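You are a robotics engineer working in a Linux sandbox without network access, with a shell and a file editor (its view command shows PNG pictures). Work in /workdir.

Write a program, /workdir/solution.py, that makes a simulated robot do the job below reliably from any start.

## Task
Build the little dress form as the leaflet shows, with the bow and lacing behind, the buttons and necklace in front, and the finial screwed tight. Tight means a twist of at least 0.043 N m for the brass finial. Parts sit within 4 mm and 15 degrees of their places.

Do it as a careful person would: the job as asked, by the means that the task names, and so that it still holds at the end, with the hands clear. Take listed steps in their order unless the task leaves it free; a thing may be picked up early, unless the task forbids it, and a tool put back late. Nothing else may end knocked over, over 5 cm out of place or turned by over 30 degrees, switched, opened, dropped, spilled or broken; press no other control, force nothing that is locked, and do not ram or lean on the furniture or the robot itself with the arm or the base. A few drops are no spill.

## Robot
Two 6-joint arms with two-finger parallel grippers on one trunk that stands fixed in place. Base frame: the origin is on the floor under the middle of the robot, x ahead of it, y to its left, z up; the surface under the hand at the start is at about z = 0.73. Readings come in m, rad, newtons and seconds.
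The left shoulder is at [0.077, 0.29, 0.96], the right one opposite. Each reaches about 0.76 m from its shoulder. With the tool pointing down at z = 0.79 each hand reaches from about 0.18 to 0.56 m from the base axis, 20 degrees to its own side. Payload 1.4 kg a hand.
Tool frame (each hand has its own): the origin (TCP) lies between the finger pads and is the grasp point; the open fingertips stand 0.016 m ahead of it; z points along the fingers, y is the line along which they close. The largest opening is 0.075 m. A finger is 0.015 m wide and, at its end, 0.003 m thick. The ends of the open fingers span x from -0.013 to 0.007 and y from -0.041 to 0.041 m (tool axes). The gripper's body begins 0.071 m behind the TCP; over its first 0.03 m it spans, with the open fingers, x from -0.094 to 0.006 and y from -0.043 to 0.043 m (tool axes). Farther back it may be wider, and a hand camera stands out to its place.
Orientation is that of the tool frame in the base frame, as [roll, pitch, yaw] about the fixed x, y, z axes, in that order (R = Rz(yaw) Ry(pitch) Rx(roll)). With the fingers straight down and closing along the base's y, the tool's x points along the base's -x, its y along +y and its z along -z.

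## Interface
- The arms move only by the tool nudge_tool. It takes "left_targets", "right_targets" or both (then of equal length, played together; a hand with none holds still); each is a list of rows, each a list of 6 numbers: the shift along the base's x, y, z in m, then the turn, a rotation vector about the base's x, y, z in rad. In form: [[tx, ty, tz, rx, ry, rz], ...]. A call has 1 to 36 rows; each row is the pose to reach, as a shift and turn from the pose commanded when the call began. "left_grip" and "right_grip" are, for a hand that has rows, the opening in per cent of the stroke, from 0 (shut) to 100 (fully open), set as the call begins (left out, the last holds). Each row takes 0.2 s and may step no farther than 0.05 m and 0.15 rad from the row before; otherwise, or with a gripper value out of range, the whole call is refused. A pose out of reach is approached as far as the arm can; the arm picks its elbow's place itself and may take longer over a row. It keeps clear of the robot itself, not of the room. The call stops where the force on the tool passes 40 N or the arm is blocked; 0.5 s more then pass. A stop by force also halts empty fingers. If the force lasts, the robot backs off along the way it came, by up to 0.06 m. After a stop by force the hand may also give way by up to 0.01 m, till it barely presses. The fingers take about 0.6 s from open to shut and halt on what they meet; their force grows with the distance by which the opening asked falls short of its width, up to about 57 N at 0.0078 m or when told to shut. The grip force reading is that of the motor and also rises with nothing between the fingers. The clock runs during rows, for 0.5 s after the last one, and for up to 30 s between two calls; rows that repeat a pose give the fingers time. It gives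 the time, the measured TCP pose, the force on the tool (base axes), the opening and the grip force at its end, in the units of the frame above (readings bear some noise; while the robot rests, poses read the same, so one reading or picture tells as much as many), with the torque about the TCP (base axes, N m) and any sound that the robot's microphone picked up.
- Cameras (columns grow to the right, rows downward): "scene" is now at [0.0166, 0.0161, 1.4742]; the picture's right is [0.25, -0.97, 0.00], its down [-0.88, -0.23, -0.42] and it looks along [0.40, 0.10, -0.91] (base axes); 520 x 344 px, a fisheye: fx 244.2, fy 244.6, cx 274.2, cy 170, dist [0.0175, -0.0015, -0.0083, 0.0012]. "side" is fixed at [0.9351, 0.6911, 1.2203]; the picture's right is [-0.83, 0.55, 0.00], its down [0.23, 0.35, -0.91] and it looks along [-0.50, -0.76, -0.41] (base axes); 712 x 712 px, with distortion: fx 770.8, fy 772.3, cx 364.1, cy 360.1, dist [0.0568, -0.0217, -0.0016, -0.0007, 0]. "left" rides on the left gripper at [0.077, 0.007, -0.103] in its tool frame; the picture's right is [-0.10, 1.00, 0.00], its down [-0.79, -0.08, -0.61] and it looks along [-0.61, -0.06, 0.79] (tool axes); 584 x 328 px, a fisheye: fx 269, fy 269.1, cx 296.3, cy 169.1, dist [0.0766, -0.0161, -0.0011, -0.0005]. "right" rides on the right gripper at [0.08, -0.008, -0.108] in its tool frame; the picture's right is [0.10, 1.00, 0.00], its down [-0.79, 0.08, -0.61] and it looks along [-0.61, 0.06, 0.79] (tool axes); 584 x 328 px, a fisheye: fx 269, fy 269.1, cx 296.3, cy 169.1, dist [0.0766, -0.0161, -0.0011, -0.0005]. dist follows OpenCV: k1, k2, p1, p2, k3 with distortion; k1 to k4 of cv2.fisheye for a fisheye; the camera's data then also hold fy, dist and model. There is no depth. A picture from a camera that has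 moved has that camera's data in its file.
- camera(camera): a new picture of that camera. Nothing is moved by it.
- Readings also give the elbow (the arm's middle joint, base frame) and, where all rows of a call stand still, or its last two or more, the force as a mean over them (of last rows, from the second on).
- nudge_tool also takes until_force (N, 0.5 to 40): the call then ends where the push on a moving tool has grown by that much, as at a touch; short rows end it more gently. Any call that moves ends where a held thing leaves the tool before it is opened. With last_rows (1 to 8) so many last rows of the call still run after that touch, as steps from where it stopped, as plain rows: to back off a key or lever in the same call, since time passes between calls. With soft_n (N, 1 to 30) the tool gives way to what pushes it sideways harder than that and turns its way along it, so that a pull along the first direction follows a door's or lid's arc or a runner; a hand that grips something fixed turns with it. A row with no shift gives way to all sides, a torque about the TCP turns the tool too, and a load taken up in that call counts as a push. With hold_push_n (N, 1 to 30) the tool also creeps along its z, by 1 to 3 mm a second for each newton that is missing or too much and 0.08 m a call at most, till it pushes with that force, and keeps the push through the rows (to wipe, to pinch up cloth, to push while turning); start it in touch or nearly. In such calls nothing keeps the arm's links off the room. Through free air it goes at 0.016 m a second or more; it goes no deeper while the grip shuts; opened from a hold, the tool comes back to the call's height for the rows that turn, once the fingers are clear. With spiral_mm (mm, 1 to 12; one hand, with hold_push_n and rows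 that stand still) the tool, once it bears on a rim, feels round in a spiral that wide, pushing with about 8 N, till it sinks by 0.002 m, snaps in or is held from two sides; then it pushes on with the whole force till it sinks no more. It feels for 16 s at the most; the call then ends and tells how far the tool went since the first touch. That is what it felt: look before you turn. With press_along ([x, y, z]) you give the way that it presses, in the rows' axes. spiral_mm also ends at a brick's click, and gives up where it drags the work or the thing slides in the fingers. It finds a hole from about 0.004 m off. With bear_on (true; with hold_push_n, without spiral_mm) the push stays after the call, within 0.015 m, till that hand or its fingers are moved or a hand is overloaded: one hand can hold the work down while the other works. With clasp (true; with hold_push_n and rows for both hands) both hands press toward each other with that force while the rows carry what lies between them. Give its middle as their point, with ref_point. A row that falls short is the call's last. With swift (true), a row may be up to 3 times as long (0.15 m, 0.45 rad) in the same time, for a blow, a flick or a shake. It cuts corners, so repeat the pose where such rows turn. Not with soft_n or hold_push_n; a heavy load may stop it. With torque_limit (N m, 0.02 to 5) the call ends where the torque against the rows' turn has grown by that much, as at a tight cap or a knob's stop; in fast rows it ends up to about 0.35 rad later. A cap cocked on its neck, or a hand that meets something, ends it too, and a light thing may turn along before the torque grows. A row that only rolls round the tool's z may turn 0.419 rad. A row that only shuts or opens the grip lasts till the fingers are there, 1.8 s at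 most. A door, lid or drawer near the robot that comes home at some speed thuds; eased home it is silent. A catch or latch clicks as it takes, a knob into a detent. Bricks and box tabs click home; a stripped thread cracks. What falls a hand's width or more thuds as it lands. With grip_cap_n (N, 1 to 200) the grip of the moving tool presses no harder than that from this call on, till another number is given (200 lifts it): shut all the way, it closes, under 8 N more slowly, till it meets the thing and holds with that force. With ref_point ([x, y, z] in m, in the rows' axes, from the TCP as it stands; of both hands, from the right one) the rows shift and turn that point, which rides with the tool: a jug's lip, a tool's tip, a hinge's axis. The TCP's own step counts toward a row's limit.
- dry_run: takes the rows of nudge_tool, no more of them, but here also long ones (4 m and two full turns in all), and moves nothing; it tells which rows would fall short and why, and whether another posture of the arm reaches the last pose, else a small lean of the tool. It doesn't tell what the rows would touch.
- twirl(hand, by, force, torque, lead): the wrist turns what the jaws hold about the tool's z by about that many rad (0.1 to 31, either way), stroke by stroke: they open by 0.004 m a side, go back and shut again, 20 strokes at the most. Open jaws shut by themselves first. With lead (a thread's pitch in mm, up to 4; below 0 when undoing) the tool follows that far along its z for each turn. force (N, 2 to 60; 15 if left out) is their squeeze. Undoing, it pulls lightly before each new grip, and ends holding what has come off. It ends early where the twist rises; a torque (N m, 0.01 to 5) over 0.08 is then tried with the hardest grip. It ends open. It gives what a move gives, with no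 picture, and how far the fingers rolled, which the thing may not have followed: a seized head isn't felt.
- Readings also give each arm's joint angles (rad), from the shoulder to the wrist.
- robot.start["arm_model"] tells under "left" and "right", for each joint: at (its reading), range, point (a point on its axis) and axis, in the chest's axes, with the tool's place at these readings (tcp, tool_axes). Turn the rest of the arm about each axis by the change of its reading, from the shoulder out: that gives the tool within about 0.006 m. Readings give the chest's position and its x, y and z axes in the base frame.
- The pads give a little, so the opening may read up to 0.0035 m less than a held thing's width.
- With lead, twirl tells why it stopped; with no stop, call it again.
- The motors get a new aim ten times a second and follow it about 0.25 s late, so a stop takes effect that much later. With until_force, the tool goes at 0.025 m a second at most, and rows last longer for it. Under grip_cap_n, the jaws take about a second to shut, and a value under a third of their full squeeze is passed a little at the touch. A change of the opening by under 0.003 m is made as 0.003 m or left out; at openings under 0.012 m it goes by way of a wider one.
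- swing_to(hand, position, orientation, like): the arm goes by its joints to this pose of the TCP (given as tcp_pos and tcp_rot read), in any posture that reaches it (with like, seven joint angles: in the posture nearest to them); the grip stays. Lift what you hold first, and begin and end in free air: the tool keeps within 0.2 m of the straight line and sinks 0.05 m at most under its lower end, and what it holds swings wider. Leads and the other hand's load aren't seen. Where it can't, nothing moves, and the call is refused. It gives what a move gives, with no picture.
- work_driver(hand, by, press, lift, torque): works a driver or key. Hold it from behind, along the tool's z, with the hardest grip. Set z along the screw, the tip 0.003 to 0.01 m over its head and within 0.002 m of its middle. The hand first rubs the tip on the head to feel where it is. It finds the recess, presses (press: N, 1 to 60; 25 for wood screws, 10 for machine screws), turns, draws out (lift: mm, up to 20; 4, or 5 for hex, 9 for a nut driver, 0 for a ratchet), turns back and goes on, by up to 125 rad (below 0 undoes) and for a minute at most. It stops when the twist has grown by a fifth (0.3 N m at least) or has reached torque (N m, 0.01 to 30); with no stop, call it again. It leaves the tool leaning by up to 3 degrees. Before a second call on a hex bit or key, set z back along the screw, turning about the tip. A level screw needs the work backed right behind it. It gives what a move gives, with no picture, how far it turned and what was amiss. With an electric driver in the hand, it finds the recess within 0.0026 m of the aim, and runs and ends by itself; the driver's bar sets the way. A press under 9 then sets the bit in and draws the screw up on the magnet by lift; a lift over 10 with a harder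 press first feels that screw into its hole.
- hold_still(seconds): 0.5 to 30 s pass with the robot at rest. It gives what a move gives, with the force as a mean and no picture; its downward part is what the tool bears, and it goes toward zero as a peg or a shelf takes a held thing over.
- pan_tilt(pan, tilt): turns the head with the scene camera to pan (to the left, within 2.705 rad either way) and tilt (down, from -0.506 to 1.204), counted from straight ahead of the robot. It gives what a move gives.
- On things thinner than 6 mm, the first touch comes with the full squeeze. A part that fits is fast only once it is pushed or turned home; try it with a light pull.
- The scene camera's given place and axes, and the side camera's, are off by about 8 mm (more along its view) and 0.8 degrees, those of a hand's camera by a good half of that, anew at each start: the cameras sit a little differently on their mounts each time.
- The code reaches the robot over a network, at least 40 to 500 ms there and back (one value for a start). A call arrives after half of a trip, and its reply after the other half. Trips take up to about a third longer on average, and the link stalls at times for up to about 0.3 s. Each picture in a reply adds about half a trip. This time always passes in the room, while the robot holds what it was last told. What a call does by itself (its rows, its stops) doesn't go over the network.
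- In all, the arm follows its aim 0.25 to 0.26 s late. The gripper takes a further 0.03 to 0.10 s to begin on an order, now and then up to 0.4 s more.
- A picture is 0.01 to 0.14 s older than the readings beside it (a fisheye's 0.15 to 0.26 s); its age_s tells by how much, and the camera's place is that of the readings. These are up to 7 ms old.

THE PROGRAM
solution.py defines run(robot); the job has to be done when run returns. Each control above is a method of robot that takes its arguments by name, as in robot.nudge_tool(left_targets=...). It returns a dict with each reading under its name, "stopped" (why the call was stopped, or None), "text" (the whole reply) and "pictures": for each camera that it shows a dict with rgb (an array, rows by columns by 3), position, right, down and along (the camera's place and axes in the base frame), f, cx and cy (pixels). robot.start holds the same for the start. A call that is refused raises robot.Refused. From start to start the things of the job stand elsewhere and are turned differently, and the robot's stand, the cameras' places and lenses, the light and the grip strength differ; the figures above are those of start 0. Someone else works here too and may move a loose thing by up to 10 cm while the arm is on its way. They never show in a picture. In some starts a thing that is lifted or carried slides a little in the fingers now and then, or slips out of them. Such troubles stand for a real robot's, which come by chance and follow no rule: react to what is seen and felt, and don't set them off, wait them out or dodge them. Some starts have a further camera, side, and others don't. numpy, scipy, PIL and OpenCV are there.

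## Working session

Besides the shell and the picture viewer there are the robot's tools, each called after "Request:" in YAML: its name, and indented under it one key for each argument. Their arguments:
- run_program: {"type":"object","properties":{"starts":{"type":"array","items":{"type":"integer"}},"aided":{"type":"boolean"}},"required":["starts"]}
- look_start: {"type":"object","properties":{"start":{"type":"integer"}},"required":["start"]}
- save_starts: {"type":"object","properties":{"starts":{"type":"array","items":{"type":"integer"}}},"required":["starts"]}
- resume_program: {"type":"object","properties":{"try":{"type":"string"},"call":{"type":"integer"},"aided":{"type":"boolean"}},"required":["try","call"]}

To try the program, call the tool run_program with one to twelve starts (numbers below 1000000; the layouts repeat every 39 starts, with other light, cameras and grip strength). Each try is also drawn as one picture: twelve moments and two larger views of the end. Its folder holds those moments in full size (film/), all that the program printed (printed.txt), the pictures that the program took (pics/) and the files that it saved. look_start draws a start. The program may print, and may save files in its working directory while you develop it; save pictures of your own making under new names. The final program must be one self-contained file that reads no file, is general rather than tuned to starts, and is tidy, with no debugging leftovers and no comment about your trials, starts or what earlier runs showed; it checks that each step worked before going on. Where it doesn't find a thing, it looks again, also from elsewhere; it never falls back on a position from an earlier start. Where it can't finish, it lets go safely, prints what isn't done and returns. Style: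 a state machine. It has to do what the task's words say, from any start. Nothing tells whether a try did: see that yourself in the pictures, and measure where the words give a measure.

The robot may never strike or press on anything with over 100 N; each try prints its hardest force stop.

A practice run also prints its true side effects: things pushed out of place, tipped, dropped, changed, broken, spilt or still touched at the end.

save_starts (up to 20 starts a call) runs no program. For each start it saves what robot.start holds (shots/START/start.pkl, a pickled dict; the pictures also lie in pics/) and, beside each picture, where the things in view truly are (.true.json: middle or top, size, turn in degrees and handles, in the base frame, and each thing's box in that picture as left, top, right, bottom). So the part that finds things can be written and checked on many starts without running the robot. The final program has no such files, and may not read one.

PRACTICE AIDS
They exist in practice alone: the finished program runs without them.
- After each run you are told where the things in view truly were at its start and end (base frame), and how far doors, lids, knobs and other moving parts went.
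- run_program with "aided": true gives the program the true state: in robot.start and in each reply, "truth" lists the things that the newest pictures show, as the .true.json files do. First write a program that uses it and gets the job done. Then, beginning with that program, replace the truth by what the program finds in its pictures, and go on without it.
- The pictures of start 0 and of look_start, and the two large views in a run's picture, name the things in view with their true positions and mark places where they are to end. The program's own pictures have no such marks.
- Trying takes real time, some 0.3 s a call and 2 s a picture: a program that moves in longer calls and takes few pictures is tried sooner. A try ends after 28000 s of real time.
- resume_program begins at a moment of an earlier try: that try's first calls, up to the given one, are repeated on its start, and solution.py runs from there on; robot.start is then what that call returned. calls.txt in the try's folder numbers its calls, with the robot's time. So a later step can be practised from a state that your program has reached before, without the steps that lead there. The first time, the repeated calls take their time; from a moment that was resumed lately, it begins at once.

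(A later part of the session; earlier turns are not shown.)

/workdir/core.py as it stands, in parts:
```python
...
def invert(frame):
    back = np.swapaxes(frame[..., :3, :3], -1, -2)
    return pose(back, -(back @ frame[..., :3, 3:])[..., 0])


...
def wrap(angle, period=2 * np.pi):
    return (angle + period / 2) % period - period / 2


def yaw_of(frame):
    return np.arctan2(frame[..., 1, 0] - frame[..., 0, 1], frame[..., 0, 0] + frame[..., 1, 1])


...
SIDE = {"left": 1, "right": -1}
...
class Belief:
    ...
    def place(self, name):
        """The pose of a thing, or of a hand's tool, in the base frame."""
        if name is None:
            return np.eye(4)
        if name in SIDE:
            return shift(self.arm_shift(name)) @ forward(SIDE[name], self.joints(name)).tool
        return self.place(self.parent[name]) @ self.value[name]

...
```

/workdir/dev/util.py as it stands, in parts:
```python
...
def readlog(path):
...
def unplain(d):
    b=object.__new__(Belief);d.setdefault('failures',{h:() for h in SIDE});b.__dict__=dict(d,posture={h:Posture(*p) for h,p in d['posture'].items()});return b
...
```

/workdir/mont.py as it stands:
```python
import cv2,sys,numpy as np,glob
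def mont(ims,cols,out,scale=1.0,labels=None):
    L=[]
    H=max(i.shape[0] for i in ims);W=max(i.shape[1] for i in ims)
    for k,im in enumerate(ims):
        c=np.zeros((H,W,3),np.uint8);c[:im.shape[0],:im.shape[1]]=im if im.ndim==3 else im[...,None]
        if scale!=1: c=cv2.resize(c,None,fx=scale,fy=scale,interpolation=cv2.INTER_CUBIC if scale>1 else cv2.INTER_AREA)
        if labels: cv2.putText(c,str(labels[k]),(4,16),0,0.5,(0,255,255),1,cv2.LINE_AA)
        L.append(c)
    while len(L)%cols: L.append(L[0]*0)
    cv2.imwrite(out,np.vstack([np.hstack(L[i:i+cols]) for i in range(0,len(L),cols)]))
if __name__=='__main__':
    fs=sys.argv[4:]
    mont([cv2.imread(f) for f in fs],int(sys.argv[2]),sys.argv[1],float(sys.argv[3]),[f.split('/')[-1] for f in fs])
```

```bash
cd /workdir/runs; sed -n 71,272p 037_start163/notes.txt | cut -c1-200
```

```text
[72 t110 c24] STATE fetch column right ease 1.00 tilt 30 skew -0 seat
[73 t115 c24] travel l off [ 0.2 -0.2  0.2 -0.2 -0.   0.4]
[74 t123 c24] travel r off [-0.1  0.1  0.1 -0.   0.2  0.2]
[75 t123 c24] look r rig:0.91/0.74/109 boa:0.93/0.78/58 col:0.82/0.60/125 || 
[76 t125 c24] glide r miss [-0.4  2.6  0.7] [ 0.1 -0.3  0.3]
[77 t125 c25] look r rig:0.97/0.79/109 boa:0.87/0.67/57 col:0.81/0.55/137 || 
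[78 t127 c25] glide r miss [0.2 1.7 1.5] [-0.  -0.1  0.2]
[79 t127 c25] look r rig:0.95/0.79/109 boa:0.85/0.65/57 col:0.82/0.56/139 || 
[80 t128 c25] glide r miss [-2.4 -0.6 -1.7] [-0.1  0.2 -0.1]
[81 t128 c25] look r rig:0.95/0.79/109 boa:0.82/0.61/56 col:0.77/0.53/137 || 
[82 t129 c25] glide r miss [1.2 0.4 0.9] [ 0.  -0.1 -0.3]
[83 t129 c25] look r rig:0.94/0.78/109 boa:0.85/0.65/56 col:0.78/0.57/138 || 
[84 t130 c25] glide r miss [-1.3 -0.5 -0.8] [-0.1  0.1 -0. ]
[85 t131 c25] grip r 0 -> 8.0
[86 t133 c25] glide r miss [-0.7 -0.5 -1.1] [-0.   0.1  0. ]
[87 t133 c25] look r boa:0.92/0.76/50 col:0.86/0.55/115 || 
[87 t133 c25] STATE fit 
[88 t139 c25] travel r off [ 0.1 -0.1  0.  -0.2 -0.1 -0.2]
[89 t144 c25] travel l off [-0.  -0.6  0.9 -0.1  0.  -0. ]
[89 t144 c25] watch True
[90 t144 c26] look r boa:0.80/0.40/92 col:0.98/0.75/113 || 
[91 t144 c26] look l lef:0.97/0.86/109 boa:0.24/0.09/118 col:0.97/0.78/38 || 
[92 t146 c26] glide r miss [ 0.2  0.6 -0.4] [ 0.1  0.1 -0.4]
[93 t146 c26] look r boa:0.66/0.21/88 col:0.92/0.69/114 || 
[94 t146 c26] look l lef:0.97/0.86/109 boa:0.26/0.10/113 col:0.94/0.69/59 || 
[95 t147 c26] glide r miss [-0.8 -0.8 -0.5] [-0.2  0.3 -0.1]
[96 t147 c26] look r boa:0.66/0.21/88 col:0.91/0.68/115 || 
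[97 t147 c26] look l lef:0.97/0.85/109 boa:0.26/0.10/113 col:0.91/0.68/60 || 
[98 t149 c26] glide r miss [-0.5  0.2 -0.6] [-0.2  0.   0. ]
[99 t149 c27] look r boa:0.67/0.22/88 col:0.90/0.68/115 || 
[100 t149 c27] look l lef:0.97/0.86/109 boa:0.25/0.09/113 col:0.91/0.65/60 || 
[101 t151 c27] glide r miss [ 0.5 -0.1  2.7] [-0.  -0.   0.3]
[102 t152 c27] glide r miss [ 0.3 -0.4  2.1] [-0.1  0.   0.3]
[103 t153 c27] glide r miss [ 0.3 -1.6  6. ] [-0.5 -0.3  0.3]
[103 t153 c27] STATE recover the column doesn't go on @lower:2355 < fit:2363 < fit:2761 < g:2880
[104 t155 c27] glide r miss [-0.7  0.5 -2.6] [-0.   0.1  0.1]
[105 t160 c27] travel l off [ 0.1 -0.3  1.  -0.9 -0.4 -0.3]
[105 t160 c27] STATE decide 
[105 t160 c27] STATE fit 
[106 t163 c27] travel r off [-0.1  0.2  0.5 -0.7 -0.2  0.2]
[107 t168 c27] travel l off [ 0.4  0.1  0.1 -0.5  0.8  0.6]
[107 t168 c27] watch True
[108 t168 c27] look r boa:0.87/0.58/101 col:0.97/0.73/112 || 
[109 t168 c28] look l lef:0.95/0.81/109 boa:0.14/0.07/103 col:0.93/0.67/75 || 
[110 t170 c28] glide r miss [-1.2 -0.1 -0.9] [ 0.2  0.1 -0.2]
[111 t170 c28] look r boa:0.78/0.48/97 col:0.90/0.60/112 || 
[112 t170 c28] look l lef:0.94/0.78/109 boa:0.14/0.06/97 col:0.88/0.64/72 || 
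[113 t172 c28] glide r miss [-0.  -0.1 -0.7] [-0.1 -0.  -0.1]
[114 t172 c28] look r boa:0.78/0.44/98 col:0.84/0.56/110 || 
[115 t172 c28] look l lef:0.92/0.76/109 boa:0.13/0.05/98 col:0.81/0.58/69 || 
[116 t174 c28] glide r miss [0.1 0.1 1.7] [-0.1  0.2  0. ]
[117 t175 c28] glide r miss [0.2 0.6 5.1] [0.1 0.1 0.1]
[117 t175 c28] STATE recover the column doesn't go on @lower:2355 < fit:2363 < fit:2761 < g:2880
[118 t177 c28] glide r miss [-0.1 -0.  -1.4] [-0.   0.1  0. ]
[119 t182 c28] travel l off [-0.1  0.7 -0.6  0.  -0.1 -0.3]
[119 t182 c28] STATE decide 
[119 t182 c28] STATE fit 
[120 t185 c28] travel r off [-0.   0.3 -0.3 -0.2 -0.  -0.5]
[121 t190 c29] travel l off [ 0.2 -0.5  1.1 -0.2  0.1  0.4]
[121 t190 c29] watch True
[122 t190 c29] look r boa:0.72/0.32/92 col:0.99/0.82/111 || 
[123 t190 c29] look l lef:0.97/0.86/109 boa:0.36/0.10/106 col:0.96/0.71/63 || 
[124 t192 c29] glide r miss [ 0.9  1.2 -1.3] [-0.   0.2 -0.1]
[125 t192 c29] look r boa:0.61/0.18/99 col:0.94/0.74/110 || 
[126 t192 c29] look l lef:0.99/0.89/109 boa:0.37/0.10/107 col:0.93/0.64/75 || 
[127 t194 c29] glide r miss [-0.8 -0.5 -1.7] [-0.1  0.   0. ]
[128 t194 c30] look r boa:0.60/0.17/99 col:0.92/0.70/111 || 
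[129 t194 c30] look l lef:0.99/0.88/109 boa:0.38/0.11/106 col:0.92/0.63/75 || 
[130 t195 c30] glide r miss [0.1 0.1 0.3] [ 0.1 -0.3 -0. ]
[131 t195 c30] look r boa:0.62/0.19/101 col:0.93/0.69/111 || 
[132 t195 c30] look l lef:0.98/0.88/109 boa:0.38/0.11/107 col:0.94/0.67/74 || 
[133 t197 c30] glide r miss [0.6 0.6 2.7] [-0.  -0.2 -0. ]
[134 t198 c30] glide r miss [0.5 0.2 2.6] [-0.1 -0.2 -0. ]
[134 t198 c30] STATE recover the column doesn't go on @lower:2355 < fit:2362 < fit:2761 < g:2880
[135 t200 c30] glide r miss [-0.4  0.1 -2. ] [-0.1  0.3  0. ]
[136 t205 c30] travel l off [ 0.3 -0.3  0.1 -0.2  0.  -0.1]
[136 t205 c30] STATE decide 
[136 t205 c30] STATE put_aside 
[136 t205 c31] STATE stage 
[137 t208 c31] travel r off [ 0.1  0.1 -0.1  0.1  0.1  0.2]
[138 t208 c32] look r boa:0.69/0.28/104 col:0.98/0.78/111 || 
[139 t210 c32] glide r miss [ 0.3 -0.9  0.6] [-0.3 -0.  -0. ]
[140 t210 c32] look r boa:0.44/0.13/98 col:0.94/0.72/113 || 
[141 t212 c32] glide r miss [ 0.4 -0.4  2. ] [-0.2  0.1 -0.1]
[142 t213 c32] grip r 28 -> 28.0
[143 t214 c32] glide r miss [ 0.3  0.4 -0.4] [ 0.2  0.  -0. ]
[144 t214 c32] look r rig:0.98/0.90/109 boa:0.71/0.29/102 col:0.93/0.75/135 || 
[144 t214 c32] STATE decide 
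[144 t214 c32] STATE fetch column left ease 1.00 tilt 30 skew 0 seat
[145 t219 c32] travel r off [-0.6  0.3 -0.4  0.2 -0.2 -0.5]
[146 t224 c32] travel l off [-0.1 -0.3  0.6 -0.1  0.   0.1]
[147 t224 c33] look l lef:0.98/0.86/109 boa:0.76/0.36/104 col:0.92/0.73/128 || 
[148 t226 c33] glide l miss [ 0.  -0.2  1.9] [-0.1  0.2 -0.2]
[149 t226 c33] look l lef:0.99/0.88/109 boa:0.50/0.17/97 col:0.90/0.69/134 || 
[150 t227 c33] glide l miss [ 0.3 -0.2  1.5] [ 0.1  0.3 -0.2]
[151 t227 c33] look l lef:0.99/0.89/109 boa:0.39/0.10/92 col:0.92/0.73/141 || 
[152 t229 c33] glide l miss [0.8 0.1 1.5] [0.  0.2 0.2]
[153 t229 c34] look l lef:0.99/0.88/109 boa:0.36/0.09/92 col:0.94/0.74/143 || 
[154 t230 c34] glide l miss [-0.3 -0.3 -2.5] [-0.1 -0.  -0.2]
[155 t230 c34] look l lef:0.99/0.90/109 boa:0.31/0.08/92 col:0.95/0.73/138 || 
[156 t231 c34] glide l miss [ 0.6  0.2 -0.5] [-0.1 -0.2  0.1]
[157 t232 c34] grip l 0 -> 8.0
[158 t234 c34] glide l miss [ 0.4  0.3 -0.6] [0.  0.  0.1]
[159 t234 c34] look l boa:0.73/0.32/105 col:0.97/0.79/113 || 
[159 t234 c34] STATE fit 
[160 t236 c34] travel l off [ 0.1  0.1 -0.1 -0.1  0.3  0.4]
[161 t240 c34] travel r off [-0.   0.6 -0.3 -0.3  0.3  0.3]
[161 t240 c34] watch True
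[162 t240 c34] look l boa:0.85/0.48/87 col:0.97/0.77/115 || 
[163 t240 c35] look r rig:0.95/0.81/109 boa:0.30/0.12/77 col:0.93/0.65/65 || 
[164 t242 c35] glide l miss [-0.   0.1  1.1] [ 0.4 -0.1  0.3]
[165 t242 c35] look l boa:0.74/0.29/94 col:0.91/0.74/112 || 
[166 t242 c35] look r rig:0.93/0.77/109 boa:0.35/0.14/71 col:0.97/0.76/62 || 
[167 t244 c35] glide l miss [-0.6 -0.3  2.3] [-0.  0. -0.]
[168 t245 c35] glide l miss [-1.1 -0.2  1.2] [-0.1  0.2 -0.1]
[169 t247 c35] glide l miss [-1.1 -0.1  5.3] [-0.1  0.1 -0.1]
[169 t247 c35] STATE recover the column doesn't go on @lower:2355 < fit:2363 < fit:2761 < g:2880
[170 t249 c35] glide l miss [-0.7  2.5 -5.9] [0.4 0.2 0. ]
[171 t253 c35] travel r off [ 0.2 -0.1  0.2 -0.  -0.3 -0.2]
[171 t253 c35] STATE decide 
[171 t253 c35] STATE fit 
[172 t254 c35] travel l off [-0.1 -0.5  1.8 -1.2 -0.1 -0. ]
[173 t258 c35] travel r off [ 0.4 -0.7  0.9 -1.8  0.2  1.8]
[173 t258 c35] watch True
[174 t258 c35] look l boa:0.83/0.42/102 col:0.98/0.81/109 || 
[175 t258 c36] look r rig:0.96/0.80/109 boa:0.21/0.09/57 col:0.93/0.63/57 || 
[176 t260 c36] glide l miss [-0.3  1.6 -1.5] [ 0.2  0.1 -0.2]
[177 t260 c36] look l boa:0.70/0.24/98 col:0.92/0.71/110 || 
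[178 t260 c36] look r rig:0.91/0.76/109 boa:0.26/0.12/49 col:0.86/0.60/57 || 
[179 t261 c36] glide l miss [ 1.  -1.   0.2] [ 0.2 -0.2 -0.1]
[180 t261 c36] look l boa:0.72/0.27/98 col:0.91/0.72/112 || 
[181 t261 c36] look r rig:0.91/0.76/109 boa:0.22/0.09/49 col:0.95/0.75/58 || 
[182 t263 c36] glide l miss [-0.2  0.4 -2.8] [ 0.3 -0.1 -0.2]
[183 t263 c36] look l boa:0.70/0.24/97 col:0.91/0.69/110 || 
[184 t263 c37] look r rig:0.90/0.74/109 boa:0.28/0.13/50 col:0.90/0.63/57 || 
[185 t264 c37] glide l miss [-0.8  0.9 -2. ] [0.1 0.1 0.1]
[186 t264 c37] look l boa:0.71/0.25/98 col:0.91/0.70/110 || 
[187 t264 c37] look r rig:0.90/0.76/109 boa:0.26/0.11/49 col:0.90/0.60/57 || 
[188 t266 c37] glide l miss [-0.1 -0.2  2.9] [-0.4 -0.2  0.2]
[189 t267 c37] glide l miss [ 0.3 -0.   2.3] [-0.1 -0.   0.1]
[190 t268 c37] glide l miss [0.1 0.2 6. ] [-0.1 -0.1  0.1]
[190 t268 c37] STATE recover the column doesn't go on @lower:2355 < fit:2363 < fit:2761 < g:2880
[191 t270 c37] glide l miss [ 0.5 -0.3 -3.5] [-0.   0.1 -0. ]
[192 t274 c37] travel r off [-0.5  0.3  0.1 -0.1 -0.4 -0.9]
[192 t274 c37] STATE decide 
[192 t274 c37] STATE fit 
[193 t276 c37] travel l off [-0.1  0.   0.3 -0.1 -0.1  0.1]
[194 t279 c37] travel r off [ 0.2 -0.1  0.3 -0.6  0.4  0.6]
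[194 t279 c37] watch True
[195 t279 c37] look l boa:0.83/0.43/99 col:0.97/0.79/110 || 
[196 t279 c38] look r rig:0.93/0.79/109 boa:0.33/0.12/69 col:0.96/0.68/60 || 
[197 t282 c38] glide l miss [ 0.1  0.7 -0.9] [-0.   0.1  0. ]
[198 t282 c38] look l boa:0.70/0.25/97 col:0.90/0.70/110 || 
[199 t282 c38] look r rig:0.92/0.74/109 boa:0.33/0.13/70 col:0.95/0.74/60 || 
[200 t284 c38] glide l miss [-0.3 -0.6  2.6] [ 0.2  0.2 -0.1]
[201 t285 c38] glide l miss [-0.4  0.4  0.5] [-0.  -0.  -0.1]
[202 t286 c38] glide l miss [-0.1  0.3  5.1] [-0.1  0.  -0.1]
[202 t286 c38] STATE recover the column doesn't go on @lower:2355 < fit:2363 < fit:2761 < g:2880
[203 t288 c38] glide l miss [ 0.1 -0.3 -2.9] [-0.   0.1 -0. ]
[204 t292 c38] travel r off [-0.6 -0.  -0.3  0.3 -0.3 -0.9]
[204 t292 c38] STATE decide 
[204 t292 c38] STATE put_aside 
[204 t292 c39] STATE stage 
[205 t295 c39] travel l off [-0.1  0.9 -0.7  0.2 -0.   0.1]
[206 t295 c39] look l boa:0.67/0.35/79 col:0.96/0.75/112 || 
[207 t297 c39] glide l miss [-0.6  1.1  0.9] [-0.4 -0.   0.1]
[208 t297 c39] look l boa:0.48/0.32/81 col:0.92/0.70/115 || 
[209 t298 c39] glide l miss [-1.1 -0.1 -0.6] [-0.1 -0.  -0.2]
[210 t300 c39] grip l 28 -> 28.0
[211 t301 c40] glide l miss [-0.1 -0.4 -2.8] [ 0.1 -0.1 -0. ]
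[212 t301 c40] look l lef:0.98/0.89/109 boa:0.68/0.36/77 col:0.91/0.70/138 || 
[212 t301 c40] STATE decide 
[212 t301 c40] STATE fetch column right ease 0.49 tilt 10 skew -0 seat
[213 t307 c40] travel l off [ 0.2 -0.5  0.8 -0.5 -0.  -0.2]
[214 t312 c40] travel r off [ 0.2  0.2 -0.6  0.4 -0.1  0.6]
[215 t312 c41] look r rig:0.99/0.94/109 boa:0.90/0.77/80 col:0.93/0.74/128 || 
[216 t314 c41] glide r miss [0.  0.6 0.3] [ 0.1 -0.1 -0.2]
[217 t314 c41] look r rig:0.99/0.91/109 boa:0.91/0.76/73 col:0.91/0.71/132 || 
[218 t315 c41] glide r miss [-0.1 -0.2  0.4] [ 0.1 -0.1  0.1]
[219 t315 c41] look r rig:0.99/0.91/109 boa:0.90/0.71/70 col:0.88/0.68/139 || 
[220 t316 c41] grip r 0 -> 8.0
[221 t318 c41] glide r miss [ 0.2  0.3 -0.7] [ 0.1 -0.1  0.1]
[222 t318 c41] look r boa:0.96/0.82/71 col:0.87/0.62/103 || 
[222 t318 c41] STATE fit 
[223 t321 c41] travel r off [-0.1 -0.4  0.6 -0.3 -0.1 -0.5]
[224 t326 c41] travel l off [-0.  -0.6  0.4  0.2  0.3 -0. ]
[224 t326 c41] watch True
[225 t326 c42] look r boa:0.94/0.78/88 col:0.84/0.53/104 || 
[226 t326 c42] look l lef:0.97/0.85/109 boa:0.07/0.01/87 col:0.94/0.67/69 || 
[227 t328 c42] glide r miss [ 0.  -0.4 -0.7] [-0.1  0.2  0. ]
[228 t328 c42] look r boa:0.93/0.72/80 col:0.82/0.48/100 || 
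[229 t328 c42] look l lef:0.93/0.79/109 boa:0.06/0.01/81 col:0.87/0.56/65 || 
[230 t330 c42] glide r miss [1.3 0.1 2.4] [ 0.1 -0.3  0. ]
[231 t331 c42] glide r miss [ 0.5  0.  -0.4] [-0.1  0.1  0.1]
[232 t332 c42] glide r miss [0.2 0.5 2.3] [-0.1 -0.2  0.1]
[233 t333 c42] glide r miss [0.4 0.3 0.8] [-0.1 -0.2  0. ]
[234 t335 c42] grip r 28 -> 28.0
[235 t336 c42] glide r miss [-1.2 -0.1 -4. ] [ 0.   0.  -0.2]
[236 t336 c42] look r rig:0.99/0.91/109 boa:0.95/0.79/70 col:0.89/0.66/134 || 
[237 t336 c42] look l lef:0.96/0.84/109 boa:0.06/0.01/82 col:0.86/0.58/75 || 
[237 t336 c42] STATE decide 
[237 t336 c43] STATE fetch large hoop right ease 0.67 tilt 40 skew 0 seat
```

```bash
cd /workdir/dev; export OMP_NUM_THREADS=1 OPENBLAS_NUM_THREADS=1; python3 - <<'EOF'
from util import *
for run in ['037_start163','035_start109','036_start130','037_start157','037_start158','037_start179','037_start180','036_start117']:
    out=[]
    for n,hand,d in readlog(f'/workdir/runs/{run}/beliefs.pkl'):
        b=unplain(d)
        if 'foot' in b.value and b.parent.get('column') in SIDE:
            s=b.slot['foot'];c=b.slot['column']
            out.append(f"{n}{hand[0]}:f{np.degrees(yaw_of(b.value['foot'])):.1f}±{np.degrees(b.cov[s,s][5,5]**.5):.1f} z{b.value['foot'][2,3]*1000:.1f} c{np.degrees(wrap(yaw_of(invert(b.place('foot'))@b.place('column')),np.pi/2)):.1f}")
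    print(run,' | '.join(out[::max(1,len(out)//8)]))
EOF
grep -c "doesn't go on" /workdir/runs/03[3-7]*/printed.txt
```

```text
037_start163 87r:f-12.4±0.7 z-0.2 c-9.8 | 97l:f-10.4±0.6 z-0.1 c-0.2 | 112l:f-8.9±0.5 z-0.1 c-0.2 | 126l:f-7.6±0.5 z-0.0 c-0.7 | 140r:f-7.2±0.4 z-0.0 c12.3 | 174l:f-6.5±0.4 z-0.1 c-0.1 | 183l:f-6.2±0.4 z-0.0 c-0.1 | 198l:f-6.0±0.4 z0.0 c-0.0 | 226l:f-5.4±0.3 z0.0 c0.2
035_start109 73l:f2.5±1.6 z-0.0 c35.3 | 76l:f1.3±1.2 z-0.0 c0.9 | 77r:f0.9±1.1 z0.0 c1.4 | 79l:f1.6±1.0 z0.0 c-0.2 | 80r:f1.2±0.9 z0.0 c0.3 | 82l:f1.7±0.9 z0.0 c-0.4 | 83r:f1.6±0.9 z0.1 c-0.2 | 85l:f1.8±0.8 z0.1 c-0.3 | 86r:f1.7±0.8 z0.1 c-0.2 | 88l:f2.1±0.8 z0.1 c-0.7 | 89r:f1.9±0.7 z0.1 c-0.3 | 97l:f1.8±0.7 z0.1 c0.2 | 98r:f1.6±0.7 z0.1 c0.2 | 100l:f1.8±0.6 z0.1 c-0.1 | 101r:f1.6±0.6 z0.1 c-0.1
036_start130 61l:f-2.1±0.7 z0.0 c-33.8 | 65r:f-1.8±0.7 z0.1 c-0.8 | 68r:f-1.7±0.7 z0.1 c0.0 | 71r:f-1.4±0.6 z0.1 c0.1 | 74r:f-1.1±0.6 z0.1 c-0.5 | 83r:f-0.7±0.6 z0.1 c-0.3 | 86r:f-0.5±0.5 z0.1 c-0.2 | 89r:f-0.2±0.5 z0.1 c-0.4 | 92r:f-0.0±0.5 z0.2 c-0.2 | 95r:f0.1±0.5 z0.2 c-0.0
037_start157 38l:f-4.4±1.1 z0.1 c1.4 | 41l:f-3.9±1.0 z0.1 c-0.3 | 42r:f-4.3±1.0 z0.1 c0.1 | 44l:f-3.8±0.9 z0.1 c-0.5 | 45r:f-4.1±0.9 z0.1 c-0.3
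037_start158 84l:f-1.3±1.0 z0.2 c-8.5 | 87l:f-0.7±0.9 z0.2 c-1.1 | 88r:f-0.8±0.8 z0.2 c-1.0 | 90l:f-0.6±0.8 z0.2 c-0.3 | 91r:f-0.7±0.8 z0.2 c-0.2 | 93l:f-0.4±0.7 z0.2 c0.1 | 94r:f-0.5±0.7 z0.2 c0.2 | 96l:f-0.2±0.7 z0.2 c-0.0 | 97r:f-0.2±0.7 z0.2 c-0.1
037_start179 73r:f1.1±1.0 z0.2 c-38.3 | 76r:f0.7±0.9 z0.2 c0.7 | 77l:f0.6±0.9 z0.2 c0.7 | 79r:f0.2±0.8 z0.2 c0.5 | 80l:f0.1±0.8 z0.2 c0.4 | 82r:f-0.2±0.8 z0.2 c0.3 | 83l:f-0.2±0.8 z0.3 c0.1
037_start180 150l:f-1.1±0.6 z0.3 c-14.6 | 153l:f-1.1±0.6 z0.3 c0.0 | 154r:f-1.1±0.6 z0.3 c-0.0 | 156l:f-0.9±0.5 z0.3 c-0.2 | 157r:f-1.0±0.5 z0.3 c-0.2
036_start117 136l:f-1.5±0.7 z0.1 c37.1 | 139l:f-1.1±0.6 z0.1 c0.1 | 140r:f-1.2±0.6 z0.1 c-0.1 | 142l:f-1.0±0.6 z0.1 c-0.3 | 143r:f-1.1±0.6 z0.1 c-0.4 | 145l:f-0.9±0.6 z0.1 c-0.3 | 146r:f-1.0±0.6 z0.1 c-0.5 | 148l:f-0.9±0.5 z0.1 c-0.1 | 149r:f-1.0±0.5 z0.1 c-0.4 | 151l:f-0.9±0.5 z0.0 c-0.3 | 152r:f-1.0±0.5 z0.0 c-0.6
/workdir/runs/033_start14/printed.txt:0
/workdir/runs/033_start15/printed.txt:0
/workdir/runs/033_start16/printed.txt:0
/workdir/runs/033_start18/printed.txt:0
/workdir/runs/033_start20/printed.txt:0
/workdir/runs/033_start8/printed.txt:0
/workdir/runs/034_start60/printed.txt:0
/workdir/runs/034_start61/printed.txt:3
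/workdir/runs/034_start64/printed.txt:0
/workdir/runs/034_start66/printed.txt:0
/workdir/runs/034_start68/printed.txt:1
/workdir/runs/034_start69/printed.txt:0
/workdir/runs/035_start109/printed.txt:2
/workdir/runs/035_start111/printed.txt:0
/workdir/runs/035_start112/printed.txt:0
/workdir/runs/035_start113/printed.txt:0
/workdir/runs/035_start114/printed.txt:0
/workdir/runs/035_start116/printed.txt:0
/workdir/runs/036_start117/printed.txt:0
/workdir/runs/036_start121/printed.txt:0
/workdir/runs/036_start122/printed.txt:0
/workdir/runs/036_start127/printed.txt:0
/workdir/runs/036_start130/printed.txt:1
/workdir/runs/036_start151/printed.txt:0
/workdir/runs/037_start157/printed.txt:0
/workdir/runs/037_start158/printed.txt:0
/workdir/runs/037_start162/printed.txt:0
/workdir/runs/037_start163/printed.txt:6
/workdir/runs/037_start179/printed.txt:0
/workdir/runs/037_start180/printed.txt:0
```

```bash
cd /workdir; sed -n 60,176p src/40_belief.py; ls runs/037_start163 | head -50; grep -n "def track" -A45 src/50_vision.py
```

```text
        """The lowest part of those that a part is built on."""
        return self.root(self.parent[name]) if self.parent[name] in ORDER else name

    def held(self, hand):
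        return next((name for name in self.parts() if self.parent[name] == hand), None)

    def correct(self, step):
        for name, value in self.value.items():
            own = step[self.slot[name]]
            self.value[name] = value + own if name in SIDE else nudged(value, own)

    def move_arm(self, hand, posture):
        """Takes over new readings; the joints' slack changes the more, the farther they went."""
        went = abs(posture.q - self.posture[hand].q) if hand in self.posture else np.ones(6)
        kept = 0.95 * np.exp(-went / SLACK_SPAN)
        slack = np.arange(len(self.cov))[self.slot[hand]][SLACK]
        self.cov[slack] *= kept[:, None]
        self.cov[:, slack] *= kept
        self.cov[slack, slack] += (1 - kept**2) * ARM_SIGMA[SLACK] ** 2
        self.value[hand] = self.value[hand].copy()
        self.value[hand][SLACK] *= kept
        self.posture[hand] = posture

    def shake_arm(self, hand, factor):
        """Allows for the joints lying so many times farther off their readings than usual."""
        slack = np.arange(len(self.cov))[self.slot[hand]][SLACK]
        self.cov[slack, slack] += (factor * ARM_SIGMA[SLACK]) ** 2

    @staticmethod
    def joint_terms(hand, q, sense, went=0.0):
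        """What each of an arm's four kinds of joint error is multiplied by."""
        torques = gravity_torques(forward(SIDE[hand], q))
        return np.stack(np.broadcast_arrays(1.0, torques, -sense, np.exp(-went / SLACK_SPAN)), -2)

    def joint_error(self, hand, q, sense, went=0.0):
        return (self.joint_terms(hand, q, sense, went) * self.value[hand][:24].reshape(4, 6)).sum(-2)

    def joints(self, hand):
        """The arm's true joint angles."""
        q, sense, _ = self.posture[hand]
        return q + self.joint_error(hand, q, sense)

    def arm_shift(self, hand):
        return self.value[hand][24:]

    def solve(self, hand, tool):
        """The true joint angles that bring the tool to a pose."""
        return inverse(SIDE[hand], shift(-self.arm_shift(hand)) @ tool)

    def place(self, name):
        """The pose of a thing, or of a hand's tool, in the base frame."""
        if name is None:
            return np.eye(4)
        if name in SIDE:
            return shift(self.arm_shift(name)) @ forward(SIDE[name], self.joints(name)).tool
        return self.place(self.parent[name]) @ self.value[name]

    def motion(self, name):
        """How a thing moves (about the base's origin) with each number of the belief."""
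        if name is None:
            return np.zeros((6, len(self.cov)))
        result = self.motion(self.parent[name])
        if name in SIDE:
            chain = forward(SIDE[name], self.joints(name))
            joints = np.c_[np.cross(chain.pivots + self.arm_shift(name), chain.axes), chain.axes].T
            terms = self.joint_terms(name, *self.posture[name][:2])
            result[:, self.slot[name]] = np.hstack([joints * term for term in terms] + [np.eye(6, 3)])
        else:
            result[:, self.slot[name]] = self._own_motion(name)
        return result

    def _own_motion(self, name):
        above = self.place(self.parent[name])
        turn, origin = above[:3, :3], carry(above, self.value[name][:3, 3])
        return np.block([[turn, skew(origin) @ turn], [np.zeros((3, 3)), turn]])

    def hand_over(self, name, parent):
        """Lets a thing, where it is now, ride on another one."""
        relative = self.motion(name) - self.motion(parent)
        self.value[name] = invert(self.place(parent)) @ self.place(name)
        self.parent[name] = parent
        change = np.eye(len(self.cov))
        change[self.slot[name]] = np.linalg.solve(self._own_motion(name), relative)
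        self.cov = change @ self.cov @ change.T

    def loosen(self, name, sigma, about=None):
        """Allows for a thing having moved in its parent's frame, turning about a point there."""
        lever = np.zeros(3) if about is None else about - self.value[name][:3, 3]
        effect = np.block([[np.eye(3), skew(lever)], [np.zeros((3, 3)), np.eye(3)]]) * sigma
        self.cov[self.slot[name], self.slot[name]] += effect @ effect.T

    def loosen_along(self, name, step):
        """Allows for a thing having made about this step, forward or back."""
        self.cov[self.slot[name], self.slot[name]] += np.outer(step, step)

    def loosen_turn(self, name, sigma):
        """Allows for a thing having turned about its own axis."""
        self.loosen_along(name, np.r_[0, 0, 0, sigma * self.value[name][:3, 2]])

    def fade(self, name, home, kept):
        """Lets a thing go back toward a pose, keeping these shares of its offset and of its doubt."""
        own = self.slot[name]
        self.value[name] = nudged(home, kept * gap(home, self.value[name]))
        self.cov[own] *= kept[:, None]
        self.cov[:, own] *= kept

    def pin(self, name, value, sigma):
        """Takes in that a thing has this pose in its parent's frame, as surely as sigma says."""
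        own = self.slot[name]
        gain = self.cov[:, own] @ np.linalg.inv(self.cov[own, own] + np.diag(np.square(sigma)))
        self.correct(gain @ gap(self.value[name], value))
        self.cov = self.cov - gain @ self.cov[own]

    def doubt(self, name):
        return np.sqrt(np.diag(self.cov)[self.slot[name]])


beliefs.pkl
calls.txt
film
film.png
log.pkl
notes.txt
pics
printed.txt
snap_0028.pkl
snap_0050.pkl
snap_0072.pkl
snap_0144.pkl
snap_0212.pkl
snap_0237.pkl
snap_0250.pkl
snap_0259.pkl
snap_0285.pkl
snap_0308.pkl
snap_0345.pkl
snap_0374.pkl
snap_0409.pkl
snap_0439.pkl
snap_0476.pkl
solution.py
369:def track(belief, view, skip=()):
370-    """Corrects the belief by a view.  Returns how well each thing was seen where it should be.
371-
372-    The hand's own fingers come first, then the board with all that is known to stand on it,
373-    which tells where the camera is, and then each thing whose place is in doubt.
374-    """
375-    for hand, posture in view.postures.items():
376-        belief.move_arm(hand, posture)
377-    seen = {}
378-    if view.hand and view.postures[view.hand].width > 0.025:
379-        seen |= fit_edges(belief, view, [view.hand])
380-    families, board_motion = {}, belief.motion("board")
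381-    firm = ["board"]
382-    for trace in traces_of(belief, view, [name for name in belief.parts() if name not in skip]):
383-        trace.link(belief, board_motion)
384-        root = belief.root(trace.name)
385-        if belief.parent[root] == "board" and trace.spread(belief.cov) < 2:
386-            firm.append(trace.name)
387-        else:
388-            families.setdefault(root, []).append(trace.name)
389-    shaken = belief.copy()
390-    found = fit_edges(belief, view, firm)
391-    if view.hand and found and mean_support(found) < 0.6:
392-        shaken.shake_arm(view.hand, 5)
393-        again = fit_edges(shaken, view, firm)
394-        if mean_support(again) > max(mean_support(found) + 0.15, 0.6):
395-            belief.restore(shaken)
396-            found = again
397-    for root, names in families.items():
398-        shown = root in ROUND and view.hand and belief.parent[root] == OTHER[view.hand]
399-        found |= fit_load(belief, view, root) if shown else fit_edges(belief, view, names)
400-    view.aim(belief)
401-    return seen | found
402-
403-
```

```bash
cd /workdir; cat src/55_search.py src/75_views.py
```

```text
# ---------------------------------------------------------------------------------------
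# Finding the board and the parts where nothing is known of their places.
# ---------------------------------------------------------------------------------------

def find_board(belief, view):
    """Sets the board on the most teal rectangle of the head's picture; tells if that fits."""
    cell, half = 0.006, 125
    x, y = np.meshgrid(*[np.arange(-half, half + 1) * cell] * 2)
    middle = np.array([0.45, 0.0, BOARD_TOP])
    points = np.stack([x, y, 0 * x], -1).reshape(-1, 3) + middle
    view.aim(belief)
    logs = np.log(sample(view.image, view.pixels(points)) + 10)
    teal = np.clip((logs[:, 1] - logs[:, 0] + 0.04) / 0.1, -1, 1) * view.sees(points)
    teal = teal.reshape(x.shape).astype(np.float32)
    size, best = tuple(int(2 * h / cell) | 1 for h in BAIZE_HALF), (0.0, None)
    for yaw in np.arange(-180, 0, 1.5) * DEG:
        turn = spin(yaw)[:2, :2]
        warp = np.c_[turn, half - turn @ (half, half)]
        turned = cv2.warpAffine(teal, warp, teal.shape, flags=cv2.INTER_LINEAR | cv2.WARP_INVERSE_MAP)
        _, score, _, spot = cv2.minMaxLoc(cv2.blur(turned, size, borderType=cv2.BORDER_CONSTANT))
        if score > best[0]:
            best = score, shift(middle + np.r_[turn @ (np.array(spot) - half) * cell, 0]) @ spin(yaw)
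    if best[0] < 0.1:
        return False
    belief.put("board", best[1], sigmas(20, 0.5, 0.03, 2.5))
    return mean_support(fit_edges(belief, view, ["board"])) > SUPPORT_NEEDED


def calibrate(belief, views):
    """Corrects the belief by the board in some views, in the order that fits them best."""
    best, best_support = None, 0.0
    random = np.random.default_rng(0)
    for attempt in range(8):
        trial = belief.copy()
        for index in random.permutation(len(views)):
            track(trial, views[index])
        support = np.mean([mean_support(fit_edges(at(trial, view), view, ["board"])) for view in views])
        if support > best_support:
            best, best_support = trial, support
        if attempt >= 2 and best_support > 0.85:
            break
    if best:
        belief.restore(at(best, views[-1]))
    return best_support


def forget_unseen(belief, views):
    """Forgets the parts that some views should show but don't, nor anything that is built on them."""
    trial, stack = belief.copy(), built(belief)
    loosen_form(trial, 3)
    sightings = [track(trial, view) for view in views] if belief.parts() else []
    for name in belief.parts():
        witnesses = stack[stack.index(name):] if name in stack else [name]
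        supports = [seen[each].support for seen in sightings for each in witnesses
                    if each in seen and seen[each].points > 25 and seen[each].share > 0.5]
        if (len(supports) > 1 and max(supports) < 0.55) or belief.parent[name] not in belief.value:
            belief.forget(name)


def at(belief, view):
    """A copy of the belief with the arms as they were in a view."""
    twin = belief.copy()
    for hand, posture in view.postures.items():
        twin.move_arm(hand, posture)
    return twin


TILE = np.stack(grid(*[np.arange(-20, 21, 2) * MM] * 2), -1)
Rest = namedtuple("Rest", "frame sigma")
Guess = namedtuple("Guess", "score name frame sigma")
SURELY_FOUND = 0.62


def lying_poses(name):
    """The poses in which a part can lie on its side, with its middle over the origin."""
    shape, leans = SHAPES[name], np.arange(0, 360 if name in FACED else 180, 2) * DEG
    z = np.linspace(0, shape.rows[-1, 0], 100)
    a, b, y = (np.interp(z, shape.rows[:, 0], shape.rows[:, i]) for i in (1, 2, 3))
    centre = np.average(np.c_[0 * z, y, z], 0, a * b)
    frames = spin(leans, (1, 0, 0)) @ shift(-HEIGHT[name] / 2 * UP)
    lowest = carry(frames, shape.edges[:, :3])[..., 2].min(-1)
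    heights = carry(frames, centre[None])[:, 0, 2] - lowest
    stable = (heights == ndimage.minimum_filter1d(heights, 9)) & (abs(abs(wrap(leans)) - 1.9) < 0.8)
    return (shift(np.outer(-lowest, UP)) @ frames)[stable]


LYING_POSES = {name: lying_poses(name) for name in ORDER[1:] if name not in CAGES}


def is_lying(frame):
    return lean_of(frame) > 1


def turns_of(name):
    """Turns about a part's axis that take it through all its looks from afar."""
    steps = {"neck": 1, "finial": 1, "foot": 3, "column": 3}.get(name, 5 if name in CAGES else 6)
    return spin(np.arange(steps) * (np.pi if name in FACED else np.pi / 2) / steps)


def rests_of(name, tumbled):
    """Ways for a part to rest on a level top, with its middle over the origin."""
    rests = [Rest(turn, sigmas(3, 0.3, 0.2, 0 if name in ROUND else 12)) for turn in turns_of(name)]
    for frame in LYING_POSES.get(name, ()) if tumbled or name == "finial" else ():
        rests += [Rest(spin(yaw) @ frame, sigmas(3, 1, 6 if name in FACED else 4, 12))
                  for yaw in np.arange(12) * np.pi / 6]
    return rests


def rests_at(name, spot, tumbled):
    """The ways for a part to rest near a spot, which may be on the board's rim or beyond it."""
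    level, beyond, rests = rests_of(name, tumbled), abs(spot) - BOARD_HALF, []
    if beyond.max() < 0.01:
        rests += level
    if beyond.max() > -0.005:
        rests += [Rest(shift(-BOARD_THICKNESS * UP) @ frame, sigma) for frame, sigma in level]
    if -0.012 < beyond.max() < RADIUS[name] + 0.005 and RADIUS[name] > 0.015:
        outward = np.r_[np.sign(spot) * (beyond == beyond.max()), 0]
        tipped = shift(-3 * MM * UP) @ spin(BOARD_THICKNESS / RADIUS[name], np.cross(UP, outward))
        rests += [Rest(tipped @ frame, sigmas(3, 2, 5, 12)) for frame, _ in level if lean_of(frame) < 0.1]
    return rests


def askew_rests(name):
    """Poses of any slant in which a part may lean on another, with its middle over the origin."""
    step, most = (8 * DEG, 36 * DEG) if name in CAGES else (20 * DEG, 170 * DEG)
    turns = turns_of(name)[::2 if name in CAGES else 1]
    frames = np.concatenate([spin(lean, (np.cos(heading), np.sin(heading), 0)) @ turns
                             for lean in np.arange(step, most, step)
                             for heading in np.linspace(0, 2 * np.pi, int(7 * np.sin(lean) / step), endpoint=False)])
    frames = frames @ shift(-HEIGHT[name] / 2 * UP)
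    frames = shift(np.outer(2 * MM - carry(frames, SHAPES[name].edges[:, :3])[..., 2].min(-1), UP)) @ frames
    return [Rest(frame, sigmas(3, 4, step / DEG / 2, 15)) for frame in frames]


def edge_charts(view, by_hue):
    """For eight directions, how much each pixel looks like an edge across that direction."""
    image = cv2.GaussianBlur(view.image, (0, 0), 0.7)
    image = hues(image) if by_hue else (image / 255) ** 1.9
    dx, dy = (cv2.Sobel(image, -1, *order, scale=1 / 8) for order in ((1, 0), (0, 1)))
    level = 0.45 if by_hue else cv2.GaussianBlur(image.mean(-1), (0, 0), 3) + 0.012
    size = np.sqrt(dot(dx, dx) + dot(dy, dy)) / level
    angle = np.arctan2(2 * dot(dx, dy), dot(dx, dx) - dot(dy, dy)) / 2
    shown = view.shows(np.stack(np.meshgrid(*map(np.arange, view.lens.size)), -1))
    charts = []
    for direction in np.arange(8) * np.pi / 8:
        chart = (np.minimum(4 * size, 1) ** 2 * np.cos(angle - direction) ** 10).astype(np.float32)
        chart = cv2.GaussianBlur(cv2.dilate(chart, np.ones((3, 3), np.uint8)), (0, 0), 1.0)
        charts.append(np.where(shown, chart, 0.35))
    return np.array(charts, np.float16)


class Search:
    """Looks for missing parts in some views: by blobs, then by outlines, then by full fits."""

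    def __init__(self, belief, views):
        self.belief, self.board = belief, belief.place("board")
        self.views = [copy.copy(view) for view in views]
        for view in self.views:
            own = at(belief, view)
            fit_edges(own, view, ["board"])
            view.aim(own)
            view.masks = [view.pixels(carry(own.place(name), SHAPES[name].edges[:, :3])) for name in own.parts()]
            view.aim(own)
            view.frame = self.board @ invert(own.place("board")) @ view.frame
        self.charts = {}
        self.cells = np.stack(np.meshgrid(np.arange(-0.54, 0.54, 2 * MM), np.arange(-0.23, 0.17, 2 * MM)), -1)
        self.points = carry(self.board, np.dstack([self.cells, np.full(self.cells.shape[:2], 0.008)]))
        self.busy = self.busy_map()

    def busy_map(self):
        """Where the views show edges both along and across the board, which its rim doesn't."""
        total, weights = 0.0, 10.0
        for view in self.views:
            logs = np.log(sample(cv2.GaussianBlur(view.image, (0, 0), 0.8), view.pixels(self.points)) + 15)
            shown = view.sees(self.points.reshape(-1, 3)).reshape(logs.shape[:2])
            shown = ndimage.minimum_filter(shown, 5)
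            changes = [ndimage.maximum_filter(shown * length(np.roll(logs, 2, axis) - np.roll(logs, -2, axis)), 5)
                       for axis in (0, 1)]
            weight = shown / length(self.points - view.frame[:3, 3]) ** 4
            total, weights = total + weight * np.minimum(np.min(changes, 0) / 0.5, 1), weights + weight
        return total / weights

    def blobs(self, name):
        """Spots that are busy all over the size of a part and not taken by another."""
        busy = self.busy.copy()
        for other in self.belief.parts():
            busy[part_gap(other, self.belief.place(other), self.points) < 4 * MM] = 0
        busy, spots = cv2.GaussianBlur(busy, (0, 0), 0.55 * RADIUS[name] / (2 * MM)), []
        while len(spots) < (8 if RADIUS[name] > 0.04 else 18) and busy.max() > 0.35:
            spots.append(self.cells[np.unravel_index(busy.argmax(), busy.shape)])
            busy[length(self.cells - spots[-1]) < max(0.025, 0.8 * RADIUS[name])] = 0
        return spots

    def best_views(self, name, spot, count):
        """The numbers of the views that would show a part at a spot best."""
        points = np.vstack([np.eye(3), -np.eye(3)]) * (RADIUS[name], RADIUS[name], 0.018)
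        points = carry(self.board, points + np.r_[spot, 0.018])
        worth = np.array([view.sees(points).mean() ** 3 / length(view.frame[:3, 3] - points[0]) ** 2
                          for view in self.views])
        return [i for i in np.argsort(-worth)[:count] if worth[i] > max(0.2 * worth.max(), 2.0)]

    def outline_scores(self, name, frame, number):
        """How well a part's outline lies on the edges of a view, for each shift within a tile."""
        view, frame = self.views[number], self.board @ frame
        contour = SHAPES[name].contour(carry(invert(frame), view.frame[:3, 3]))
        along = np.cumsum(contour.spacing * (contour.kind != CREASE))
        chosen = np.searchsorted(along, (np.arange(60) + 0.5) / 60 * along[-1])
        points, normals = carry(frame, contour.points[chosen]), contour.normals[chosen] @ frame[:3, :3].T
        onward = np.cross(normals, unit(view.frame[:3, 3] - points))
        pixels = view.pixels(points + MM * np.array(np.broadcast_arrays(0.0, *self.board[:3, :2].T, onward)))
        slopes = (pixels[1:] - pixels[0]) / MM
        direction = np.round(np.arctan2(slopes[2, :, 0], -slopes[2, :, 1]) * 8 / np.pi).astype(int) % 8
        moved = pixels[0] + (TILE @ slopes[:2].reshape(2, -1)).reshape(-1, 60, 2) + 0.5
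        column, row = moved.clip(0, view.lens.size - 1).astype(int).transpose(2, 0, 1)
        key = number, name == "finial"
        if key not in self.charts:
            self.charts[key] = edge_charts(view, key[1])
        return self.charts[key][direction, row, column].mean(1, np.float32)

    def is_taken(self, name, frame):
        """Whether a part in this pose would reach into one that has been found."""
        middle = carry(self.board @ frame, HEIGHT[name] / 2 * UP)
        return any(part_gap(other, self.belief.place(other), middle) < min(0.5 * RADIUS[name], 0.008)
                   for other in self.belief.parts())

    def is_crowded(self, name, spot):
        """Whether a part near a spot could touch one that has been found."""
        point = carry(self.board, np.r_[spot, 0.01])
        return any(part_gap(other, self.belief.place(other), point) < RADIUS[name] + 0.015
                   for other in self.belief.parts())

    def guesses(self, name, options, most):
        """Of some spots, each with its rests, the few poses in which a part's outline fits best."""
        found, chosen = [], []
        for spot, rests in options:
            numbers = self.best_views(name, spot, 3)
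            for frame, sigma in rests if numbers else ():
                frame = shift(np.r_[spot, 0]) @ frame
                scores = np.mean([self.outline_scores(name, frame, number) for number in numbers], 0)
                found.append(Guess(scores.max(), name, shift(np.r_[TILE[scores.argmax()], 0]) @ frame, sigma))
        found.sort(key=lambda guess: -guess.score)
        for guess in found:
            near = sum(length(guess.frame[:2, 3] - other.frame[:2, 3]) < 0.025 for other in chosen)
            if (len(chosen) < 2 * most and near < most and guess.score > 0.85 * found[0].score
                    and not self.is_taken(name, guess.frame)):
                chosen.append(guess)
        if name in FACED:
            chosen += [guess._replace(frame=guess.frame @ spin(np.pi)) for guess in chosen]
        return [self.checked(guess) for guess in chosen]

    def checked(self, guess):
        """The guess after a fit to the edges, scored by how closely they bear it out."""
        trial, name = self.belief.copy(), guess.name
        trial.put(name, guess.frame, guess.sigma, "board")
        views = [copy.copy(self.views[i]) for i in self.best_views(name, guess.frame[:2, 3], 4)]
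        for view in views:
            trial = at(trial, view)
            fit_edges(trial, view, [name])
        trial.put(name, trial.value[name], sigmas(0.3, 0.1, 0.1, 0.5), "board")
        seen = [sighting for view in views for sighting in fit_edges(at(trial, view), view, [name]).values()]
        score = sum(s.closeness * s.points for s in seen) / (sum(s.points for s in seen) + 5)
        return guess._replace(score=score, frame=trial.value[name])

    def candidates(self, name, tumbled):
        """Checked guesses for a part; one that may have tumbled is also tried leaning on others."""
        spots = self.blobs(name)
        options = [(spot, rests_at(name, spot, tumbled)) for spot in spots]
        guesses = self.guesses(name, options, 8 if name == "finial" or tumbled else 3)
        if tumbled and name != "foot" and not any(guess.score > SURELY_FOUND for guess in guesses):
            spots, rests = [spot for spot in spots if self.is_crowded(name, spot)][:6], askew_rests(name)
            if name in CAGES and "foot" in self.belief.value:
                spots += list(self.belief.value["foot"][:2, 3] + np.stack(grid(*[(-0.04, 0.0, 0.04)] * 2), -1))
            guesses += self.guesses(name, [(spot, rests) for spot in spots], 8)
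        return guesses

    def find(self, tumbled, least):
        """Puts those of the missing parts that it finds into the belief, the large ones first."""
        for group in (CAGES, ["foot"], FACED, ["column", "neck"], ["finial"]):
            guesses = [guess for name in group if name not in self.belief.value
                       for guess in self.candidates(name, tumbled)]
            for score, name, frame, sigma in sorted(guesses, key=lambda guess: -guess.score):
                clear = score > least * (0.8 if name == "finial" else 1)
                if clear and name not in self.belief.value and not self.is_taken(name, frame):
                    self.belief.put(name, frame, sigma / 2, "board")


# ---------------------------------------------------------------------------------------
# Where to look from.
# ---------------------------------------------------------------------------------------

def work_top(belief, cell, rim=0.04):
    """Points on the board and round it that the robot's chest doesn't cover."""
    x, y = grid(*[np.arange(-half - rim, half + rim, cell) for half in BOARD_HALF])
    points = carry(belief.place("board"), np.c_[x, y, 0 * x][y < LEAFLET_FOOT[0]])
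    return points[box_gap(points[:, :2], CHEST_MIDDLE[:2], CHEST_HALF[:2]) > 0.01]


def sight(belief, blank, tools, points):
    """How sharply the camera at each tool pose sees each point: 1 from 0.25 m, 0 if not at all."""
    frames = tools @ belief.value[blank.camera]
    rays = frames[:, None, :3, 3] - points
    shown = blank.shows(blank.lens.pixels(carry(invert(frames), points)))
    return shown * np.minimum(0.25 / length(rays), 1.3) ** 2, unit(rays)


def free_hands(belief):
    return [hand for hand in SIDE if not belief.held(hand)]


def survey_views(rig, points, count):
    """Hands and joint angles from which the points are seen well, each of them several times."""
    belief, options = rig.belief, {}
    for hand, blank in rig.blank.items():
        bearing, reach, z, swing, tilt = rig.random.uniform(
            (-1.3, 0.18, 0.88, -1.3, -0.35), (1.3, 0.6, 1.0, 1.3, 0.8), (1500, 5)).T
        tools = (shift(arm_base(SIDE[hand]) * (1, 1, 0)) @ spin(bearing) @ shift(np.c_[reach, 0 * z, z])
                 @ tool_turn(swing, tilt))
        q, gaps = Room(belief, hand, STROKE, other=False).fits(tools, 0.2)
        sharpness, rays = sight(belief, blank, tools[gaps > 0.05], points)
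        options[hand] = q[gaps > 0.05], sharpness * np.clip(2.5 * rays[..., 2] - 0.9, 0, 1)
    seen, chosen = np.zeros(len(points)), []
    for hand in (list(SIDE) * count)[:count]:
        q, worth = options[hand]
        gains = (np.exp(-seen / 1.2) - np.exp(-(seen + worth) / 1.2)).sum(1)
        for earlier_hand, earlier in chosen:
            if earlier_hand == hand:
                gains *= np.minimum(length(q - earlier) / 0.9, 1)
        if gains.any():
            chosen.append((hand, q[np.argmax(gains)]))
            seen += worth[np.argmax(gains)]
    return sorted(chosen, key=lambda view: (view[0], view[1][0]))


def survey(rig, points, count):
    """Pictures of the points from several places."""
    views = []
    for hand, q in survey_views(rig, points, count):
        rig.park(OTHER[hand])
        rig.travel(hand, q, STROKE, margin=0.03)
        views.append(rig.picture(hand))
    return views


def watch(rig, hand, points, liking, keep_off=()):
    """Brings a free hand's camera to where it sees all points, from a side that is liked.

    liking rates the directions from the points to the camera; keep_off are joint angles that
    the other arm is going to take.  Tells whether there is such a place.
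    """
    belief, blank, middle = rig.belief, rig.blank[hand], points.mean(0)
    swing, tilt, roll, distance, column, row = rig.random.uniform(
        (-1.7, -0.2, -0.6, 0.14, 0.2, 0.1), (1.7, 1.9, 0.6, 0.32, 0.8, 0.6), (6000, 6)).T
    turns = tool_turn(np.arctan2(*(middle - arm_base(SIDE[hand]))[1::-1]) + swing, tilt) @ spin(roll)
    ahead = distance[:, None] * blank.lens.rays(np.c_[column, row] * blank.lens.size)
    tools = shift(middle - carry(turns @ belief.value[blank.camera], ahead[:, None])[:, 0]) @ turns
    tools[0] = belief.place(hand)
    sharpness, rays = sight(belief, blank, tools, points)
    worth = sharpness.min(1) * liking(rays.mean(1)) * np.r_[1.4, np.ones(len(tools) - 1)]
    room = Room(belief, hand, STROKE)
    room.balls = np.vstack([room.balls] + [placed_balls(belief, OTHER[hand], q) for q in keep_off])
    screens = np.vstack([room.balls] + [moved_balls(belief.place(name), PART_BALLS[name])
                                        for name in belief.parts() if belief.parent[name] == "board"
                                        and name != "foot"])
    for chosen in np.array_split(np.argsort(-worth), 12):
        for i, q, free in zip(chosen, *room.fits(tools[chosen], 0.15)):
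            eye = carry(tools[i], belief.value[blank.camera][:3, 3])
            if worth[i] > 0.05 and free > 0.025 and not behind_balls(points, eye, screens).any():
                if i == 0 or room.path(q) is not None:
                    rig.travel(hand, q, STROKE)
                    return True
    return False
```

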